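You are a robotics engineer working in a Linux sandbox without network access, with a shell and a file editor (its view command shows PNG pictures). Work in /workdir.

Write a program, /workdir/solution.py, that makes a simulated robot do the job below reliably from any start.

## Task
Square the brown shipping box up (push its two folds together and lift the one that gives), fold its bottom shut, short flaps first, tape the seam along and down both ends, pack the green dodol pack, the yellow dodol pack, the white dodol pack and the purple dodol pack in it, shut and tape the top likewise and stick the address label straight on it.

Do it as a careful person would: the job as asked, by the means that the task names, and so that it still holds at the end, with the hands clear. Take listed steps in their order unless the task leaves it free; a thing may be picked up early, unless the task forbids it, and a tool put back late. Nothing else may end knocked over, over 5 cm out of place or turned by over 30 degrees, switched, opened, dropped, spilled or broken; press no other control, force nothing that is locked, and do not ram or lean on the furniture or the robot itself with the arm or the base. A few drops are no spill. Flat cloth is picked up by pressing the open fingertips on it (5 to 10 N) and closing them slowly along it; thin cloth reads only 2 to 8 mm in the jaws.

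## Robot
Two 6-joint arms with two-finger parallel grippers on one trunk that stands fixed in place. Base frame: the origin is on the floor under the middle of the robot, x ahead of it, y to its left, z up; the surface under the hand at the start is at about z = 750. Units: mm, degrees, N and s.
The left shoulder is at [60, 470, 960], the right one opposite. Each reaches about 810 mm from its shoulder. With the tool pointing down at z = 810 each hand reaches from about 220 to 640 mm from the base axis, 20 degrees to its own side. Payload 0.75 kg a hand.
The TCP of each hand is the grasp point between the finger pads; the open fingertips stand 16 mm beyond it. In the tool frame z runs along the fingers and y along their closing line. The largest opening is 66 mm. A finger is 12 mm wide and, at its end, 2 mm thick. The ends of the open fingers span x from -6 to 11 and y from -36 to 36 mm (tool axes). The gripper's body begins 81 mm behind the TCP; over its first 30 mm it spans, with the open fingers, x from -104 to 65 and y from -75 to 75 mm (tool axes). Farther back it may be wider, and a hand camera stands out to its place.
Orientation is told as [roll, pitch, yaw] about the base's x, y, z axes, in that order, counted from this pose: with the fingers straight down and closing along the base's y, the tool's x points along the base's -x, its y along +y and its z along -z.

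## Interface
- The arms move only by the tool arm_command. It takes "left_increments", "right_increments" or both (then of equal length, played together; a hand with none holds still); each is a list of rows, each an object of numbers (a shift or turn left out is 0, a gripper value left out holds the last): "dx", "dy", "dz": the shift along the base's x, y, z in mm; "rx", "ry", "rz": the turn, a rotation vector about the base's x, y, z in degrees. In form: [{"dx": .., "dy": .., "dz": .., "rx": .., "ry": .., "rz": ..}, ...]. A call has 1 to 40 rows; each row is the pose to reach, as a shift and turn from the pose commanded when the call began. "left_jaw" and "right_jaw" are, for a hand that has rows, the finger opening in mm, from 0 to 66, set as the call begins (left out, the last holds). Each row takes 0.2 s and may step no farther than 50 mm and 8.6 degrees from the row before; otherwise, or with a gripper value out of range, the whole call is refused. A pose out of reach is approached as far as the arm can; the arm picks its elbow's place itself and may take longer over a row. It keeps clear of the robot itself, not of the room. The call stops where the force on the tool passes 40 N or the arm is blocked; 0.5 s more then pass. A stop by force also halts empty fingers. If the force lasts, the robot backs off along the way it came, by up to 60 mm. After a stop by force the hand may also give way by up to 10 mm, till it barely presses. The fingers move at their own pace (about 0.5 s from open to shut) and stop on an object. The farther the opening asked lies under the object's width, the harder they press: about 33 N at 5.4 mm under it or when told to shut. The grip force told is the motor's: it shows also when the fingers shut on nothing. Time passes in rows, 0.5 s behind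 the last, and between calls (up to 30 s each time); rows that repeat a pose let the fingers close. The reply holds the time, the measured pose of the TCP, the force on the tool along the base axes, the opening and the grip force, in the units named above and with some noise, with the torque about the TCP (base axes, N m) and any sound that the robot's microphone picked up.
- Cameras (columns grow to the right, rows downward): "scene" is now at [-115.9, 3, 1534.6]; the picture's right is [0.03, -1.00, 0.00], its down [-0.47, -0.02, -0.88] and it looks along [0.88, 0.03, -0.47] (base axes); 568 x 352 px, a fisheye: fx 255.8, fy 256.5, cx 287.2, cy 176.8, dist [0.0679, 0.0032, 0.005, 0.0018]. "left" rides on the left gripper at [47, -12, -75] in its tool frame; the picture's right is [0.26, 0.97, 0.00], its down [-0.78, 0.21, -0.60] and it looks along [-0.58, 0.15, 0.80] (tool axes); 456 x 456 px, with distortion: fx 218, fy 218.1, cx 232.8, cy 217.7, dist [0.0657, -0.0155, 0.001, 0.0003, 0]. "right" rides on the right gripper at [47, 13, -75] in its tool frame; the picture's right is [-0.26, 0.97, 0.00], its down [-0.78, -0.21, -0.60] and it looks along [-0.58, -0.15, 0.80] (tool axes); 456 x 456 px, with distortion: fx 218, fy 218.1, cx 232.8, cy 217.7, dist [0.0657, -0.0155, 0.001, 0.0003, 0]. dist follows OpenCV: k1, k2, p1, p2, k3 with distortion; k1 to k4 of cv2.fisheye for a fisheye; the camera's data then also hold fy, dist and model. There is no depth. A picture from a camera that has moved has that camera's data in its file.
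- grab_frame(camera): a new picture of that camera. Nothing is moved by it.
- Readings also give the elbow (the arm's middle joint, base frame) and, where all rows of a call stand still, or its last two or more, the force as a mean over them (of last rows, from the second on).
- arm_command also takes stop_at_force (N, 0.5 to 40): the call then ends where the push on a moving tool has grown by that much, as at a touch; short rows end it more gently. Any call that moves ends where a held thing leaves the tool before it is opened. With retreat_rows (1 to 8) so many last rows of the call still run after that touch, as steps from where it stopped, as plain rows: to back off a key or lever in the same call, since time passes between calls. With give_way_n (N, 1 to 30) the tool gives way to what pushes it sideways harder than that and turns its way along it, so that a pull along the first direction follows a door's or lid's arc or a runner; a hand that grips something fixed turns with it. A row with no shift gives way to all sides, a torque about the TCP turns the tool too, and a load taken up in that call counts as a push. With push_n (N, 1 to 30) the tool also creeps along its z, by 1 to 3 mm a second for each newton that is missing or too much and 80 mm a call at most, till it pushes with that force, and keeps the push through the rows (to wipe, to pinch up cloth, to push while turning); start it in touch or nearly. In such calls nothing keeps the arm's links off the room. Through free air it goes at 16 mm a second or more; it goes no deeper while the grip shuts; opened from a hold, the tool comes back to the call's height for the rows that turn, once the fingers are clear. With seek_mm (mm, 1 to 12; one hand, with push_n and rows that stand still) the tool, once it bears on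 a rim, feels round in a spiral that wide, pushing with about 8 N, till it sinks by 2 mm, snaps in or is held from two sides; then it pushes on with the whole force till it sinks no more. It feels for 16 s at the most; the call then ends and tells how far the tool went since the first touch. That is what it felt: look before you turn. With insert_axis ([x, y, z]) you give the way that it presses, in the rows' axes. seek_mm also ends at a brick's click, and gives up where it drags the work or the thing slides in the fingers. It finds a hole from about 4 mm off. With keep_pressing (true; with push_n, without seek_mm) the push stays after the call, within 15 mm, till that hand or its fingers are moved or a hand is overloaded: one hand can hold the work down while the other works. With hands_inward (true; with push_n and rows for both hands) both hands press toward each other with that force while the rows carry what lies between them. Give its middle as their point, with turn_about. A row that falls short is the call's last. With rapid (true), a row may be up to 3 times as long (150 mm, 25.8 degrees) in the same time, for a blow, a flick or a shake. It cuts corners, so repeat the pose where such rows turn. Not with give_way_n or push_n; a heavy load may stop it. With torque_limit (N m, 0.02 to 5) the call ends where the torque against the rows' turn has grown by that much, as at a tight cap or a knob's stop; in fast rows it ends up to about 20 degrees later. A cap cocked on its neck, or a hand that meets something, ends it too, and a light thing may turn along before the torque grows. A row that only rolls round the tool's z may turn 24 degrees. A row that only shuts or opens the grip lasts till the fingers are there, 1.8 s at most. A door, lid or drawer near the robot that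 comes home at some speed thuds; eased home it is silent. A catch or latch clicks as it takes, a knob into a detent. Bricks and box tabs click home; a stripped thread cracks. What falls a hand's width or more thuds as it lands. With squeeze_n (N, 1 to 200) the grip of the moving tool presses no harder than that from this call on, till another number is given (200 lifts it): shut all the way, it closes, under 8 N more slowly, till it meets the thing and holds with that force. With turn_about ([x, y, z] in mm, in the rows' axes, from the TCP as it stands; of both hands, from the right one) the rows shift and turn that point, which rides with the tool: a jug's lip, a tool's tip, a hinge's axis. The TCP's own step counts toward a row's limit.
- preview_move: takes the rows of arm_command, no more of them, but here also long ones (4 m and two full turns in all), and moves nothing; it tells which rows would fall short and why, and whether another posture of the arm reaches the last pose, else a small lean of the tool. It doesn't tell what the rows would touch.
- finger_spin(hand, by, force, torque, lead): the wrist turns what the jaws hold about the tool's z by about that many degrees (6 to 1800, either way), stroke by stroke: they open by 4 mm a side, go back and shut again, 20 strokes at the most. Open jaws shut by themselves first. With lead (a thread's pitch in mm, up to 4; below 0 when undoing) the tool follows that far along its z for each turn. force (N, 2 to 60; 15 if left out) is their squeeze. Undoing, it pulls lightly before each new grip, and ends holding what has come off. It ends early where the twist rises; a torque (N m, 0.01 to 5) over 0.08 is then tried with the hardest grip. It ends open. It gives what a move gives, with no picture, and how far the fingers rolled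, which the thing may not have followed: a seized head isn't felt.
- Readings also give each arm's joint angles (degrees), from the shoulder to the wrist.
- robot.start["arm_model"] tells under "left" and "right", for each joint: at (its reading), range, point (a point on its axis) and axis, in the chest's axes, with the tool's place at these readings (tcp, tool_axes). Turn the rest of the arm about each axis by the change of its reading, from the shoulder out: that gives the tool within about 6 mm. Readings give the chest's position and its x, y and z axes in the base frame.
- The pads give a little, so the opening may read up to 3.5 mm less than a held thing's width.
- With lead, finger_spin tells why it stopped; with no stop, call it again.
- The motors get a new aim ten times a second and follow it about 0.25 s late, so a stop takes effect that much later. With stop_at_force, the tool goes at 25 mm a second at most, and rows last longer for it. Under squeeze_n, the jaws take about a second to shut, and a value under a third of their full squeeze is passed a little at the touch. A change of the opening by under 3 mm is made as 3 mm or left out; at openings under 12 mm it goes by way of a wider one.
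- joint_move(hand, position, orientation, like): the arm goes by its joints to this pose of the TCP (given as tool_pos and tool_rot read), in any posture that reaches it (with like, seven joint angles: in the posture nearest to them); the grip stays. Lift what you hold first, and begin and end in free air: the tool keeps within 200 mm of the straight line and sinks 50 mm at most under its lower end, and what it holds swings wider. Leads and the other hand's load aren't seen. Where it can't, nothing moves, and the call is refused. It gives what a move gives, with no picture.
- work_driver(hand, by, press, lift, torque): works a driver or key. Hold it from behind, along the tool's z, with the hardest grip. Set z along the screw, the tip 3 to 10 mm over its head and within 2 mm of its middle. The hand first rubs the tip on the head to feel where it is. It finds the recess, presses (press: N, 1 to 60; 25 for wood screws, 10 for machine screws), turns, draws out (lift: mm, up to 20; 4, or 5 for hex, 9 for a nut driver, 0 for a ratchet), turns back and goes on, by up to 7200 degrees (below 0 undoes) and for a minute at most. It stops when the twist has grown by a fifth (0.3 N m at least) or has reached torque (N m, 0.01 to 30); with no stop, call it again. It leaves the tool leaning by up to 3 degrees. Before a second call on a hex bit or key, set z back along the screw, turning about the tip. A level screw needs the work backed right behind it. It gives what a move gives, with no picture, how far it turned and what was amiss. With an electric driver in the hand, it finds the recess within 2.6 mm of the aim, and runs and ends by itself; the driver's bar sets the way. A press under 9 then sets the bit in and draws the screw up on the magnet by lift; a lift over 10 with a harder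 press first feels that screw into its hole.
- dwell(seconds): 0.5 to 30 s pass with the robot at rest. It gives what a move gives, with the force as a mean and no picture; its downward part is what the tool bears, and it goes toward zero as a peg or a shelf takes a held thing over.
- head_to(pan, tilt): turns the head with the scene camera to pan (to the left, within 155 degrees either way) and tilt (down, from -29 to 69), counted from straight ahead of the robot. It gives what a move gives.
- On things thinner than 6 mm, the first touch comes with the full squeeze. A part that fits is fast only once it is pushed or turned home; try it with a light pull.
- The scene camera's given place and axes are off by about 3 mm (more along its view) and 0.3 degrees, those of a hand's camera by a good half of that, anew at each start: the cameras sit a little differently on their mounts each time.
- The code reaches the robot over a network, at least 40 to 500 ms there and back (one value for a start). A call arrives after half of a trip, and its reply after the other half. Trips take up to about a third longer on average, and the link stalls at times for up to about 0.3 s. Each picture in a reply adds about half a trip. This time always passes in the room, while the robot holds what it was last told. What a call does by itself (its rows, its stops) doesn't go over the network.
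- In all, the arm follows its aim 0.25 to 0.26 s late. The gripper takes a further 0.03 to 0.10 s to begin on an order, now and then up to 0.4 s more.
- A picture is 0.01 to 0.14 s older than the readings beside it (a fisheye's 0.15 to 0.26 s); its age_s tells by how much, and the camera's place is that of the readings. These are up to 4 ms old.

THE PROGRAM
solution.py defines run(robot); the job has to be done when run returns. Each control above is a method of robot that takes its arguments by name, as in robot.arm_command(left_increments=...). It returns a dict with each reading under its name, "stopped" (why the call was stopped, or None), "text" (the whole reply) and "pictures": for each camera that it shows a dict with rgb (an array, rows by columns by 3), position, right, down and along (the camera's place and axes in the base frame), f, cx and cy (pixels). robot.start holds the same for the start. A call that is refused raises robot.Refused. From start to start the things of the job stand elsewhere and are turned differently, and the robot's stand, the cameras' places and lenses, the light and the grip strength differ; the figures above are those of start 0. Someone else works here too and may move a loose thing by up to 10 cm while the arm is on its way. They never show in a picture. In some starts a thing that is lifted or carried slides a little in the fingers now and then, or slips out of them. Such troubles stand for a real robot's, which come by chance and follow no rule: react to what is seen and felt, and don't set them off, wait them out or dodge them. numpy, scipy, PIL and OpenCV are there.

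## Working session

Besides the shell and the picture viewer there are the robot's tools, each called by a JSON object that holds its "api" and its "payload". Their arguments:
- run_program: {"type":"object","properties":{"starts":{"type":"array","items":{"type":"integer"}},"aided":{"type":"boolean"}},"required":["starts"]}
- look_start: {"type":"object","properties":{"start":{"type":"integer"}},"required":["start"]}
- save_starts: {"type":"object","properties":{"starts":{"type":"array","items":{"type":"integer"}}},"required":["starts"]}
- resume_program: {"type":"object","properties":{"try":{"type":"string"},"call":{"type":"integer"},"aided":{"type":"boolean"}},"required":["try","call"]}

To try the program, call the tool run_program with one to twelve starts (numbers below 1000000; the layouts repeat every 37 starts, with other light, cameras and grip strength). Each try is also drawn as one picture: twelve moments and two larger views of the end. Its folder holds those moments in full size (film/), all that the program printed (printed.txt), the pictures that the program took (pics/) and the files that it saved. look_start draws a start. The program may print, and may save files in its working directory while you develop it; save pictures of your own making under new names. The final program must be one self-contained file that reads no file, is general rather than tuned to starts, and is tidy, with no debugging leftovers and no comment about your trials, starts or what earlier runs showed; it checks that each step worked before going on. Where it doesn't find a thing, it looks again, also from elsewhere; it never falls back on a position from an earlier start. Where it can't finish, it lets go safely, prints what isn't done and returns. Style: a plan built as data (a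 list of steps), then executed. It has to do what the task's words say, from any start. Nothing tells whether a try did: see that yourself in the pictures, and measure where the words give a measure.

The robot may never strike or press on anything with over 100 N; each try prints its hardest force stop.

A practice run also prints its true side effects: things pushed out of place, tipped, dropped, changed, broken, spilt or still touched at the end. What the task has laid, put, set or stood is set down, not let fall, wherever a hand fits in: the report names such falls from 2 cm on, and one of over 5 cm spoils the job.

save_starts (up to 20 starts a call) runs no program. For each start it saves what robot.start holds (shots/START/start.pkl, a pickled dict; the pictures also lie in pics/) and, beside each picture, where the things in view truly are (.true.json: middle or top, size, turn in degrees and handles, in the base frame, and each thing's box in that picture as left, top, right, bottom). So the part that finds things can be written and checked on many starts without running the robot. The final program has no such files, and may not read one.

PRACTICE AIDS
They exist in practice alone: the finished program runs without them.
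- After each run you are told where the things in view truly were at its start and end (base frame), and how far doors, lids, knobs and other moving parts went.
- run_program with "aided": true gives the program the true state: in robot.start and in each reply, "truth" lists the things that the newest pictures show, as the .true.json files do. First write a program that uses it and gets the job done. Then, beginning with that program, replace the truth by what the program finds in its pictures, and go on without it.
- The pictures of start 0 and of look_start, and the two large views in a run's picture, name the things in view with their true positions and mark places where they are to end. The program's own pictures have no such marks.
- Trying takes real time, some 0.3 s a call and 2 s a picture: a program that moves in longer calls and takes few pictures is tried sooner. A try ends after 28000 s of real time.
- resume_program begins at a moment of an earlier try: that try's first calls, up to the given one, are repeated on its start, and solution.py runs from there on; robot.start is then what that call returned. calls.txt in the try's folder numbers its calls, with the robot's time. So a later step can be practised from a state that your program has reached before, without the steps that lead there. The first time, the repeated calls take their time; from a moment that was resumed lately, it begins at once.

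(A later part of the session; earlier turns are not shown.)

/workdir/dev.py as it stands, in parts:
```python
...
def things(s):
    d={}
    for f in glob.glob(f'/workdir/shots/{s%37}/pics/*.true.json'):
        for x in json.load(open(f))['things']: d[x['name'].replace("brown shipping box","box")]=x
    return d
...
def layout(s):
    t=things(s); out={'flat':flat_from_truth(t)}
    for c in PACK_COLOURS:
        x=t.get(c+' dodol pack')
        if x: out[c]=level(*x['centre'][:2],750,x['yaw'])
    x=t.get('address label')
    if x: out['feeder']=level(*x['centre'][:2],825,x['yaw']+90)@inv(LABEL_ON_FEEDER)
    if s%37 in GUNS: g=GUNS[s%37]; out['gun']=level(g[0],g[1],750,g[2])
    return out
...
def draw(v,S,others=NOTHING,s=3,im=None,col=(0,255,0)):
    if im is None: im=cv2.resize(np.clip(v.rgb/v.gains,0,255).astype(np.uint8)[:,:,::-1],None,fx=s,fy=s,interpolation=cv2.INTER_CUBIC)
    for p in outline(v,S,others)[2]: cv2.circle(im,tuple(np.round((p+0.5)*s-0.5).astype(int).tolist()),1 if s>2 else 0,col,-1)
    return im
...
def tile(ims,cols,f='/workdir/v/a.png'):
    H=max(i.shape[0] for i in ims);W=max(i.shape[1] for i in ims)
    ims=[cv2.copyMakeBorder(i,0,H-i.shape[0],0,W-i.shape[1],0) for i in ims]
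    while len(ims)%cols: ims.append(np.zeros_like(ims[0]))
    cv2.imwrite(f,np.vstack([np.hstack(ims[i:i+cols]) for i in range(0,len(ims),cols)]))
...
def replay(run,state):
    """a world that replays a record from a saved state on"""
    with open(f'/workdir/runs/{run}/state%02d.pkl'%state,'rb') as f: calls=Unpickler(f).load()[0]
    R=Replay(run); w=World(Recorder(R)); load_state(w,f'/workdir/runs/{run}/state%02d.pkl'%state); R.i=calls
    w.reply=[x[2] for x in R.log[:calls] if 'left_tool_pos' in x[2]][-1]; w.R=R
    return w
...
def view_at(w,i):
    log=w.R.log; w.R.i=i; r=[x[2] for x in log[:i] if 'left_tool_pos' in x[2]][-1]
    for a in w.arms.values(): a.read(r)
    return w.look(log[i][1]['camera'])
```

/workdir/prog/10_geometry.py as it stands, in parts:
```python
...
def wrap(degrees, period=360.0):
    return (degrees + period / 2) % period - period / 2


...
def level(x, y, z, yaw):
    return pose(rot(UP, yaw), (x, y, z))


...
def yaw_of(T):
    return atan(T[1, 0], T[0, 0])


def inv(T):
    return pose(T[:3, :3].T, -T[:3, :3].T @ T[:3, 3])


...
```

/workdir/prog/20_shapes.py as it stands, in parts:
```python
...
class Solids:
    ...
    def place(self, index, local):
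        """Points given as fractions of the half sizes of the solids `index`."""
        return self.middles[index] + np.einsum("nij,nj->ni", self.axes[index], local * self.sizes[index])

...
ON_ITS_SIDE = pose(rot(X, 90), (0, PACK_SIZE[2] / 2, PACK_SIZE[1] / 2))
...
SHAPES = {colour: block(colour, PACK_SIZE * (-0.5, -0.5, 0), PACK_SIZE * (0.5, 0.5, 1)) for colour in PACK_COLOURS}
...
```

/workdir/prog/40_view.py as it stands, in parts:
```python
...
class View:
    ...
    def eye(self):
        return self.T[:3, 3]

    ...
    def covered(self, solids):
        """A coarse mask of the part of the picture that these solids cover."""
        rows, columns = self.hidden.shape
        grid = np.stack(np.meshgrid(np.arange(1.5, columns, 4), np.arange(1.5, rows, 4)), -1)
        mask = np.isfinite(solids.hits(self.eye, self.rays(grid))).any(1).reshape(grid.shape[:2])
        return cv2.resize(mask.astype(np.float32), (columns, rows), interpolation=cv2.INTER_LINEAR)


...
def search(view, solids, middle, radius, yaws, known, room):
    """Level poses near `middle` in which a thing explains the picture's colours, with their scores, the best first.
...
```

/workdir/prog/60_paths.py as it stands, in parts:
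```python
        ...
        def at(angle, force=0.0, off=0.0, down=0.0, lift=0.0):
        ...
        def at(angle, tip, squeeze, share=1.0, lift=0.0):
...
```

```bash
cd /workdir && cat > t8.py <<'E'
from dev import *
ims=[]
for run,state,c,name in (('100_start30',2,67,'yellow'),('100_start32',2,53,'green'),('100_start34',2,70,'yellow'),('100_start30',11,430,'white'),('100_start32',11,359,'white'),('100_start34',11,368,'white')):
    w=replay(run,state); log=w.R.log
    tr=lambda i:[(x['centre'],x['yaw']) for x in log[i][2].get('truth',[]) if x['name'].startswith(name+' dodol')]
    for x in log[c][2]['truth']:
        n=x['name'].split()[0]
        if x['name'].endswith('dodol pack') and n in w.places: w.places[n]=level(*x['centre'][:2],750 if x['centre'][2]<800 else 834,x['yaw'])
    v=view_at(w,c); place=w.places[name]; known=v.covered(w.things(name))
    print(run,c,tr(c-4),tr(c-2),tr(c))
    for stance in (np.eye(4),ON_ITS_SIDE):
        print('   ',[(round(s,2),(inv(place)@T)[:2,3].round().tolist(),round(wrap(yaw_of(T)-yaw_of(place)))) for s,T in search(v,SHAPES[name].at(stance),place[:3,3],60,yaw_of(place)+np.arange(-40,41,8),known,w.room)[:2]])
    ims.append(draw(v,SHAPES[name].at(place),s=1))
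tile(ims,3)
E
python3 t8.py
```

```text
100_start30 67 [([306.0, 61.0, 768.0], 36.0)] [([306.0, 61.0, 768.0], 36.0)] [([297.0, 32.0, 768.0], 36.0)]
    [(np.float32(0.79), [0.0, 0.0], 0), (np.float32(0.25), [-53.0, -1.0], 0)]
    [(np.float32(0.62), [-13.0, 3.0], 0), (np.float32(0.19), [38.0, -12.0], -40)]
100_start32 53 [([330.0, 243.0, 768.0], -3.0)] [([330.0, 243.0, 768.0], -3.0)] [([347.0, 268.0, 768.0], -3.0)]
    [(np.float32(0.68), [2.0, 0.0], 0), (np.float32(0.36), [55.0, 0.0], 0)]
    [(np.float32(0.58), [18.0, -7.0], 0), (np.float32(0.13), [-31.0, 13.0], -40)]
100_start34 70 [([326.0, 76.0, 768.0], 53.0)] [([326.0, 76.0, 768.0], 53.0)] [([357.0, 145.0, 768.0], 54.0)]
    [(np.float32(0.98), [-2.0, -1.0], 0), (np.float32(0.4), [51.0, 3.0], 8)]
    [(np.float32(0.74), [-10.0, -4.0], -8), (np.float32(0.36), [41.0, 11.0], 32)]
100_start30 430 [([60.0, 215.0, 851.0], -91.0)] [([60.0, 215.0, 851.0], -91.0)] [([60.0, 215.0, 851.0], -91.0)]
    [(np.float32(0.69), [18.0, -2.0], 0), (np.float32(0.05), [19.0, 50.0], -32)]
    [(np.float32(0.55), [-2.0, -10.0], 0), (np.float32(0.18), [50.0, -9.0], 0)]
100_start32 359 [([57.0, 213.0, 851.0], 90.0)] [([57.0, 213.0, 851.0], 90.0)] [([57.0, 213.0, 851.0], 90.0)]
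    [(np.float32(0.85), [-12.0, -5.0], 0), (np.float32(0.14), [40.0, 0.0], 8)]
    [(np.float32(0.72), [5.0, 0.0], 0), (np.float32(0.18), [-48.0, 2.0], 0)]
100_start34 368 [([58.0, 213.0, 851.0], -90.0)] [([58.0, 213.0, 851.0], -90.0)] [([58.0, 213.0, 851.0], -90.0)]
    [(np.float32(0.89), [18.0, 2.0], 0), (np.float32(0.17), [-35.0, 5.0], 0)]
    [(np.float32(0.73), [0.0, 0.0], 0), (np.float32(0.15), [52.0, -10.0], -8)]
```

```bash
cd /workdir && wc -l prog/*.py && cat prog/80_steps.py
```

```text
    17 prog/00_head.py
   261 prog/10_geometry.py
   217 prog/20_shapes.py
   253 prog/30_arms.py
   308 prog/40_view.py
   298 prog/50_world.py
   462 prog/60_paths.py
   184 prog/70_room.py
   543 prog/80_steps.py
    46 prog/90_run.py
   120 prog/95_debug.py
    63 prog/96_devrun.py
  2772 total
# ---------------------------------------------------------------- the steps

def close_in(world, name, hand, grasp):
    """Brings the open fingers round a pack, and draws back if it is no longer where it was."""
    arm = world[hand]
    for by_feel in (False, False, True):
        paths = world.reach(name, lambda _: taking_pack(world.places[name], grasp), {hand: PACK_OPENING})
        for legs in (("come", "near"), ("grasp",)):
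            world.play(paths, *legs, step=12)
            if gap(arm.T, arm.aim)[0] > 9 or not (by_feel or world.in_place(name, world.look(hand))):
                break
        else:
            return paths
        world.play(paths, "near", "come", step=12)
    raise Failed(f"cannot get the fingers round the {name} pack")


def take_pack(world, name, hand, grasp):
    world.rest(OTHER[hand])
    paths = close_in(world, name, hand, grasp)
    width = world.grip(hand, 0, squeeze=12)
    if np.abs(PACK_SIZE[1:] - 1 - width).min() > 4:
        raise Failed(f"the {name} pack is not square between the fingers")
    world[hand].hold(name, inv(grasp))
    world.play(paths, "lift", step=12)
    if on_its_side(world[hand]):
        raise Failed(f"the {name} pack lies on its side")


def on_its_side(arm):
    return arm.width < PACK_SIZE[1:].mean()


def release_pack(world, paths):
    (hand,) = paths
    for leg, step in (("come", 15), ("enter", 15), ("put", 5)):
        if not world[hand].has_hold:
            raise Failed(f"the {world[hand].holds} pack has slipped")
        world.play(paths, leg, step=step)
    world.grip(hand, min(world[hand].width + 14.5, WIDE_OPEN))
    world[hand].hold(None)
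    world.play(paths, "leave", step=20)


def put_pack(world, hand, place):
    arm, name = world[hand], world[hand].holds
    putting = tipping_pack if on_its_side(arm) else putting_pack
    paths = {hand: world.approach(hand, putting(place, inv(arm.in_hand)), but=name)}
    world.places[name] = place
    release_pack(world, paths)
    world.find(name, world.look(hand))


def slide(world, name, paths_for, opening):
    """Slides a thing under the fingertips of the hands in `paths_for`."""
    world.rest(*(hand for hand in SIDE if hand not in paths_for))
    paths = world.reach(name, lambda hand: paths_for[hand](world.place_of(name)), dict.fromkeys(paths_for, opening))
    world.play(paths, "come")
    world.play(paths, "press", "draw", step=6, turn=2)
    world.play(paths, "leave", step=10)


def slide_pack(world, name, goal):
    paths_for = functools.partial(sliding, goal=goal, spots=[PACK_SIZE * UP], force=8)
    hand = world.handy(paths_for(world.places[name]), 15.0, name)
    slide(world, name, {hand: paths_for}, 15.0)
    world.places[name] = goal
    world.find(name, world.look(hand))


def slide_box(world, goal, paths_for):
    slide(world, "box", {hand: functools.partial(paths, goal=goal) for hand, paths in paths_for.items()}, WIDE_OPEN)
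    world.box.place = goal
    world.rest(*SIDE)
    world.find_box()


def put_aside(world, names=PACK_COLOURS):
    """Takes packs from the bench to their waiting places."""
    grasps = [pack_grasp(tilt, ahead) for ahead in (0, -18, 18) for tilt in (10, 25, 40)]
    for _ in range(9):
        names = [name for name in names if world.places[name][2, 3] < DECK_Z - 1]
        if not names:
            return world.rest(*SIDE)
        move = plan_taking(world, names, grasps, lambda hand, grasp: putting_pack(waiting_place(world, hand), grasp))
        if move:
            take_pack(world, *move)
            put_pack(world, move[1], waiting_place(world, move[1]))
        else:
            name = min(names, key=lambda name: world.places[name][0, 3])
            slide_pack(world, name, freer_place(world, name))
    raise Failed("the packs cannot be put aside")


def turn_box(world, goal):
    """Brings the open box to a place, unless it is there."""
    for _ in range(3):
        if alike(world.box.place, goal, 14, 4):
            return
        paths = world.reach("box", lambda _: turning(world.box, goal), {"right": PINCH_OPENING})
        carry_box(world, paths, world.box.but(place=goal))
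    raise Failed("the box does not stay where it is put")


def carry_box(world, paths, result):
    """Carries the box by one flap."""
    world.box_may_be = [world.box, result]
    world.play(paths, "come", "grasp", step=12)
    if not 0.5 < world.grip("right", 0) < 8:
        raise Failed("the flap is not between the fingers")
    world.play(paths, "lift", step=8)
    world.play(paths, "carry", step=15, turn=5)
    world.play(paths, "put", step=6)
    world.box = result
    world.grip("right", PINCH_OPENING)
    world.play(paths, "leave", step=15)
    world.find_box(world.look("scene"))


def lay_out(world):
    """Slides the lying box to where it can be squared up; gives the shift that it needs meanwhile."""
    for _ in range(7):
        if (shift := squaring_shift(world, world.box, 0)) is not None:
            return shift
        goal = next_place(world)
        slide_box(world, goal, sliders(world, world.box.place, goal))
    raise Failed("the box does not stay where it is put")


def loosen(world):
    for openings in LOOSENING_OPENINGS:
        if world.box.square < LOOSE:
            lay_out(world)
            paths = world.reach("box", lambda hand: loosening(world.box, hand, openings[hand], world.attempt), openings)
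            world.box_may_be = [world.box.but(square=square) for square in (25, 42, 2)]
            world.play(paths, "come")
            world.play(paths, "push", step=4)
            if world["right"].opening > openings["right"] + 1.2:
                # The fold has got between the fingers, so the leading one is too high.
                world.play(paths, "off", step=8)
                continue
            world.play(paths, "lift", step=6)
            gave = norm(apply(world["left"].T, TIP) - apply(world["right"].T, TIP)) < LENGTH + WIDTH - 2
            world.wait(8 if gave else 1)
            world.play(paths, *(["leave"] if gave else ["lower", "off"]), step=8)
            world.rest(*SIDE)
            world.find_box(like=world.box_may_be)
    if world.box.square < LOOSE:
        raise Failed("neither fold gives")


def square_up(world):
    for seconds in (30, 60, 90):
        shift = lay_out(world)
        paths = world.reach("box", lambda hand: squaring(world.box, shift, hand), SQUARING_OPENINGS)
        place = world.box.place @ pose(None, -shift * X)
        world.box_may_be = [Box("lying", place, square) for square in (90, 72, 52, 28, 2)]
        world.play(paths, "come")
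        world.play(paths, "grip", step=5)
        world.play(paths, "lift", step=10)
        world.play(paths, "overbend", step=8)
        world.wait(seconds)
        world.play(paths, "ease", step=10)
        world.play(paths, "leave", step=12)
        world.box = Box("lying", place)
        world.rest(*SIDE)
        if world.find_box(like=world.box_may_be).square > SQUARE:
            return
    raise Failed("the box does not stay square")


def stand_up(world):
    goal = crosswise(world.station)
    if world.box.stance == "lying":
        paths = world.reach("box", lambda _: standing_up(world.box, goal), {"right": PINCH_OPENING})
        carry_box(world, paths, Box("bottom up", goal, 180 - world.box.square))


def fold_short_flaps(world):
    turn_box(world, crosswise(world.station))
    paths = world.reach("box", lambda hand: overbending(world.box, hand), dict.fromkeys(SIDE, OVERBENDING_OPENING))
    world.play(paths, "come")
    world.play(paths, "fold", step=8)
    down = world.arrived(19)
    world.wait(25)
    world.play(paths, "leave", step=12)
    if not down:
        raise Failed("the short flaps do not go down")
    world.box.flaps[[NEAR, FAR]] = 92
    world.find_box(world.look("scene"))


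def straddle(world, paths):
    """With both long flaps down under the two hands, the left one takes them over."""
    left, right = ({hand: paths[hand]} for hand in SIDE)
    if not world.arrived(18):
        raise Failed("the long flaps do not go down")
    world.box.flaps[:] = 90
    world.play(right, "hold", step=5, turn=3)
    world.wait(15)
    world["left"].tip = vec(11, 34, 16)
    world.play(left, "swing", step=4, turn=3)
    world["left"].tip = vec(11, 0, 16)
    world.play(left, "hold", step=4, turn=3)
    world.play(right, "leave", step=12)


def shut_long_flaps(world):
    if world.taped == world.box.stance:
        return
    if world.box.flaps[[LEFT, RIGHT]].max() < 20:
        turn_box(world, world.station)
    paths = world.reach("box", lambda hand: shutting_long(world.box, hand), BOTH_OPEN)
    world.box_may_be = world.box.sprung((LEFT, RIGHT), (90, 55, 25, 0))
    world.play(paths, "come")
    world.play(paths, "fold", step=8)
    straddle(world, paths)


def realign(world):
    """Slides the upright box back to its station, if it has strayed and the hands can get at it."""
    def paths_for(hand):
        return realigning(world.box, world.station, hand)

    for _ in range(2):
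        if not alike(world.box.place, world.station, 22, 6) and all(
                world[hand].best_path(paths_for(hand), hand_points(WIDE_OPEN), world.things("box") + world.bounds, 5)
                for hand in SIDE):
            paths = world.reach("box", paths_for, BOTH_OPEN)
            world.play(paths, "come", step=15)
            world.play(paths, "clasp", "slide", step=4, turn=2)
            world.play(paths, "leave", step=12)
            world.box.place = world.station
            world.rest(*SIDE)
            world.find_box()


def shut_top(world):
    if world.taped == world.box.stance:
        return
    realign(world)
    if world.box.flaps[[LEFT, RIGHT]].min() > 35:
        return shut_long_flaps(world)
    short = world.reach("box", lambda hand: shutting_short(world.box, hand), SHORT_OPENINGS)
    left, right = ({hand: short[hand]} for hand in SIDE)
    world.play(short, "come")
    world.play(short, "fold", step=8)
    if not world.arrived(18):
        raise Failed("the short flaps do not go down")
    world.play(right, "span", "press", step=4)
    world.play(left, "leave", step=12)
    world.box.flaps[[NEAR, FAR]] = 90
    world.box_may_be = world.box.sprung((LEFT, RIGHT), (90, 55, 25, -10))
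    paths = {}
    for hand in SIDE:
        paths.update(world.reach("box", lambda _: shutting_long(world.box, hand), {hand: WIDE_OPEN}))
        world.play({hand: paths[hand]}, "come")
        world.play({hand: paths[hand]}, "fold", step=8)
        if hand == "left":
            world.box.flaps[LEFT] = 90
            world.play(paths, "press")
            world.play(right, "leave", step=12)
    straddle(world, paths)


def right_gun(world):
    """Topples and turns a gun that has fallen, till it lies so that it can be taken."""
    for _ in range(6):
        if world.shapes["gun"] is not GUN:
            paths = world.reach("gun", lambda _: toppling(world.shapes["gun"].at(world.places["gun"])), {"right": 0.0})
            world.play(paths, "come", step=15)
            world.play(paths, "push", step=3)
        elif world.guns_place is None or world["right"].best_path(
                taking_gun(world.places["gun"]), hand_points(GUN_OPENING), world.things("gun") + world.bounds, 1):
            return
        else:
            paths = world.reach("gun", lambda _: swivelling(world.places["gun"], world.guns_place),
                                {"right": GUN_OPENING})
            world.play(paths, "come", "grasp", step=10)
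            world.grip("right", 0, squeeze=15)
            world.play(paths, "slide", step=8, turn=4)
            world.grip("right", GUN_OPENING)
        world.play(paths, "leave", step=15)
        world.rest("right")
        world.find("gun", like=GUN_STANCES)
    raise Failed("the gun does not lie so that it can be taken")


def take_gun(world):
    right_gun(world)
    arm = world["right"]
    last = world.places["gun"]
    paths = world.reach("gun", lambda _: taking_gun(world.places["gun"]), {"right": GUN_OPENING})
    # Where someone else has put the gun is its place from then on.
    if world.guns_place is None or (gap(last, world.places["gun"])[0] > 25 and not world.attempt):
        world.guns_place = world.places["gun"]
    world.play(paths, "come", "grasp", step=10)
    if not 18 < world.grip("right", 0) < 26:
        raise Failed("the gun's handle is not between the fingers")
    arm.hold("gun", GUN_SETTLED)
    world.play(paths, "lift", step=8)


def put_gun_back(world):
    arm = world["right"]
    world.places["gun"] = world.guns_place
    paths = {"right": world.approach("right", putting_gun(world.places["gun"], arm.in_hand), but="gun")}
    world.play(paths, "come", "lower", step=12)
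    world.play(paths, "put", step=4)
    world.grip("right", GUN_OPENING)
    arm.hold(None)
    world.play(paths, "leave", step=12)
    world.find("gun", world.look("right"))


def return_gun(world):
    """Sees to it that the gun lies in its place, also after a fall."""
    for _ in range(3):
        if world["right"].holds:
            put_gun_back(world)
        if world.shapes["gun"] is GUN and np.less(gap(world.places["gun"], world.guns_place), (30, 18)).all():
            return
        take_gun(world)
    raise Failed("the gun does not stay in its place")


def tape(world):
    """Tapes the seam while the left hand holds the flaps down. The tape rips off the roll as it sticks."""
    if world.taped == world.box.stance:
        return
    arm, steering = world["right"], {}

    def paths(hold=None):
        right = taping(world.box, arm.in_hand, **steering)
        return dict({"left": bracing(left["left"][hold][-1], right)} if hold else {}, right=right)

    take_gun(world)
    world.find_box(world.look("scene"))
    left = {"left": holding_seam(world.box)}
    world.approach("right", [paths()["right"]])
    world.find_in_hand("right", world.look("scene"), world.look("right"))
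    arm.tip = apply(arm.in_hand, ROLLER)
    rips = world.sounds.count("rip")
    world.play(paths(), "come", step=20, turn=5)
    world.play(paths("hold"), "touch", step=4)
    begun = world.play_till(paths("hold"), "start", "rip", 1 if world.sounds.count("rip") > rips else 2)
    world.play(paths("hold"), "up", "begin", step=5, turn=3)
    world.play(left, "leave", step=12)
    if abs(astray := world.follow_roller()) > 7:
        steering["aside"] = np.clip(-astray, -14, 14)
    world.play(paths(), "along", step=5, turn=3)
    world.play(left, "steady", step=8)
    world.follow_roller()
    world.play(paths("steady"), "over", step=4, turn=3)
    steering["sunk"] = np.clip(ROLLER_PER_PRYING * (arm.opening - GUN_HANDLE), 0, 25)
    world.play(paths("steady"), "down", step=4)
    ended = world.play_till(paths("steady"), "end", "rip")
    world.play_till(paths("steady"), "cut", "snap")
    world.play(paths("steady"), "off", step=4, turn=3)
    if begun and ended:
        world.taped = world.box.stance
    world.play(paths(), "leave", step=15)
    world.play(left, "free", step=15)


def check_tape(world):
    world.rest(*SIDE)
    view = world.look("scene")
    lid = world.find_box(view, like=world.box.sprung((LEFT, RIGHT), (90, 55))).lid
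    heard, world.taped = world.taped == world.box.stance, None
    if not heard:
        raise Failed("the tape was not heard to stick down both ends")
    if world.box.flaps.min() < 70 or not tape_shows(view, lid, np.outer(np.linspace(-103, 103, 12), X)):
        raise Failed("the seam is not taped all along")
    world.box.flaps[:] = 90
    for wall, hand in ((NEAR, "left"), (FAR, "right")):
        leg = OUTWARD[wall] * (LENGTH / 2 + BOARD) - np.outer((14, 32, 52), UP)
        if wall == FAR or not tape_shows(view, lid, leg):
            if not tape_shows(world.look_at(hand, apply(lid, leg[1]), 180, lid[:3, :3] @ OUTWARD[wall]), lid, leg):
                raise Failed("the tape does not go down both ends")
    world.rest(*SIDE)


def turn_over(world):
    if world.box.stance == "upright":
        return
    goal = landing(world.station)
    world.box_may_be = [world.box, Box("upright", goal)]
    paths = world.reach("box", lambda hand: flipping(world.box, goal, hand), BOTH_OPEN)
    world.play(paths, "come", step=20)
    world.play(paths, "clasp", step=4)
    world.play(paths, "lift", step=10)
    world.play(paths, "rise", step=15, turn=4)
    world.play(paths, "roll", turn=5)
    world.play(paths, "lower", step=15, turn=4)
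    world.play(paths, "put", step=5)
    world.box = Box("upright", goal)
    world.play(paths, "leave", step=10)
    world.find_box(world.look("scene"))


def open_wide(world):
    turn_box(world, world.station)
    paths = world.reach("box", lambda hand: flaring(world.box, hand), BOTH_OPEN)
    world.play(paths, "come", "enter", step=15)
    world.play(paths, "bend", step=6)
    world.wait(8)
    world.play(paths, "leave", step=12)
    world.box.flaps = FLARED.copy()
    world.rest(*SIDE)
    world.find_box()


def pack(world, name):
    def plan():
        return plan_taking(world, [name], [pack_grasp(*SLOTS[name][2:])], lambda _, grasp: packing(world.box, name, grasp))

    if not plan():
        put_aside(world, [name])
    if not (move := plan()):
        raise Failed(f"no hand can bring the {name} pack into the box")
    hand = move[1]
    take_pack(world, *move)
    paths = world.reach("box", lambda _: packing(world.box, name, inv(world[hand].in_hand)), {hand: None})
    release_pack(world, paths)
    if share_of(world.look(hand), name, apply(slot_place(world.box, name), PACK_TOP)) < 0.2:
        raise Failed(f"the {name} pack is not in its place in the box")
    del world.places[name]


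def take_label(world):
    """Peels the label off the feeder, unless that is done."""
    world.rest(*SIDE)
    view = world.look("scene")
    world.find_box(view)
    world.find("feeder", view)
    if share_of(view, "white", apply(world.places["feeder"] @ LABEL_ON_FEEDER, LABEL_POINTS)) < 0.3:
        return
    for arm in world.arms.values():
        arm.hold(None)
    world.shapes["feeder"] = SHAPES["feeder"]
    for _ in range(4):
        if plan := plan_labelling(world, world.box, 0):
            break
        goal = labelling_place(world)
        slide_box(world, goal, sliders(world, world.box.place, goal))
    else:
        raise Failed("the box does not stay where it is put")
    hand, grasp = plan
    paths = world.reach("feeder", lambda _: [taking_label(world.places["feeder"], grasp)], {hand: LABEL_OPENING})
    world.play(paths, "come", "grasp", step=8)
    world.grip(hand, 0)
    world[hand].hold("label", inv(grasp) @ LABEL_DROOP)
    world.shapes["feeder"] = FEEDER
    world.play(paths, "peel", step=5, turn=3)


def lay_label(world):
    """The hand that holds the label lays it on the lid, and lets go while the other one presses it on."""
    for hand in [hand for hand in SIDE if world[hand].holds == "label"]:
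        arm, helper = world[hand], OTHER[hand]

        def paths(_):
            return [laying_label(world.box, LABEL_DROOP @ inv(arm.in_hand))]

        world.reach("box", paths, {hand: None})
        view = world.look_at(helper, apply(arm.T, TIP + 30 * UP), 230)
        world.find_in_hand(hand, world.look("scene"), view)
        world.find_box(world.look("scene"), view)
        laying = {hand: world.approach(hand, paths(hand))}
        world.play(laying, "come", step=10)
        world.play(laying, "lay", step=4)
        arm.hold(None)
        dabs = dabbing(world.box.lid @ LABEL_SPOT, LABEL_DABS[:1])
        pressing = {helper: world.approach(helper, dabs, DAB_OPENING, also=arm.solids().grown(6))}
        world.play(pressing, "come", "press", step=5)
        world.play(laying, "ease", jaws={hand: 12}, hold=3)
        world.play(laying, "leave", step=3)
        world.play(laying, "away", step=15)
        world.play(pressing, "leave", step=10)


def find_label(world):
    """Where the label lies on the lid, in the lid's frame."""
    world.rest(*SIDE)
    views = [world.look("scene")]
    lid = world.find_box(*views).lid
    hand = min(SIDE, key=lambda hand: norm(world[hand].shoulder - lid[:3, 3]))
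    views.append(world.look_at(hand, apply(lid, LABEL_SPOT[:3, 3]), 240))
    numbers, counts = fit_edges(views, lambda p: LABEL.at(lid @ slid(raised(LABEL_SPOT, 0.5), p)), np.zeros(3),
                                (15, 15, 10), world.things(), (16, 8, 4, 2))
    if counts[:, 1].sum() < max(10, 0.3 * counts[:, 0].sum()):
        raise Failed("the label is not on the lid")
    return slid(LABEL_SPOT, numbers)


def press_label(world):
    spot = find_label(world)
    hand = world.handy(dabbing(world.box.lid @ spot, LABEL_DABS), DAB_OPENING, "box")
    world.rest(OTHER[hand])
    paths = world.reach("box", lambda _: dabbing(world.box.lid @ spot, LABEL_DABS), {hand: DAB_OPENING})
    world.play(paths, "come", "dab", step=6)
    world.play(paths, "leave", step=15)
    askew = yaw_of(find_label(world))
    world.rest(*SIDE)
    if abs(askew) > 6:
        print(f"The label sticks {askew:.0f} degrees askew.")


def put_down(world, hand):
    """Empties a hand: what it still holds goes back; what it has lost is sought below it."""
    arm, name = world[hand], world[hand].holds
    if name == "label":
        return
    if name and arm.has_hold:
        return put_gun_back(world) if name == "gun" else put_pack(world, hand, waiting_place(world, hand))
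    if name:
        x, y = arm.held.at(arm.T).middles[0, :2]
        world.places[name] = level(x, y, DECK_Z if x < DECK_EDGE else BENCH_Z, 0)
    arm.hold(None)
    if arm.pinches:
        world.grip(hand, min(max(arm.opening + 15, PINCH_OPENING), WIDE_OPEN))


def let_go(world):
    """Frees the hands and takes them out of the way."""
    for hand in SIDE:
        world.swing(hand, world[hand].q)
    for hand in sorted(SIDE, key=lambda h: not world[h].holds):
        put_down(world, hand)
        world.rest(hand)


def take_stock(world):
    """After a mishap: looks where the things are and what has become of the box."""
    let_go(world)
    if world.station is not None:
        view = world.look("scene")
        world.find_box(view, like=[world.box] + world.box_may_be)
        for name in list(world.places):
            world.find(name, view, like=GUN_STANCES if name == "gun" else ())
```

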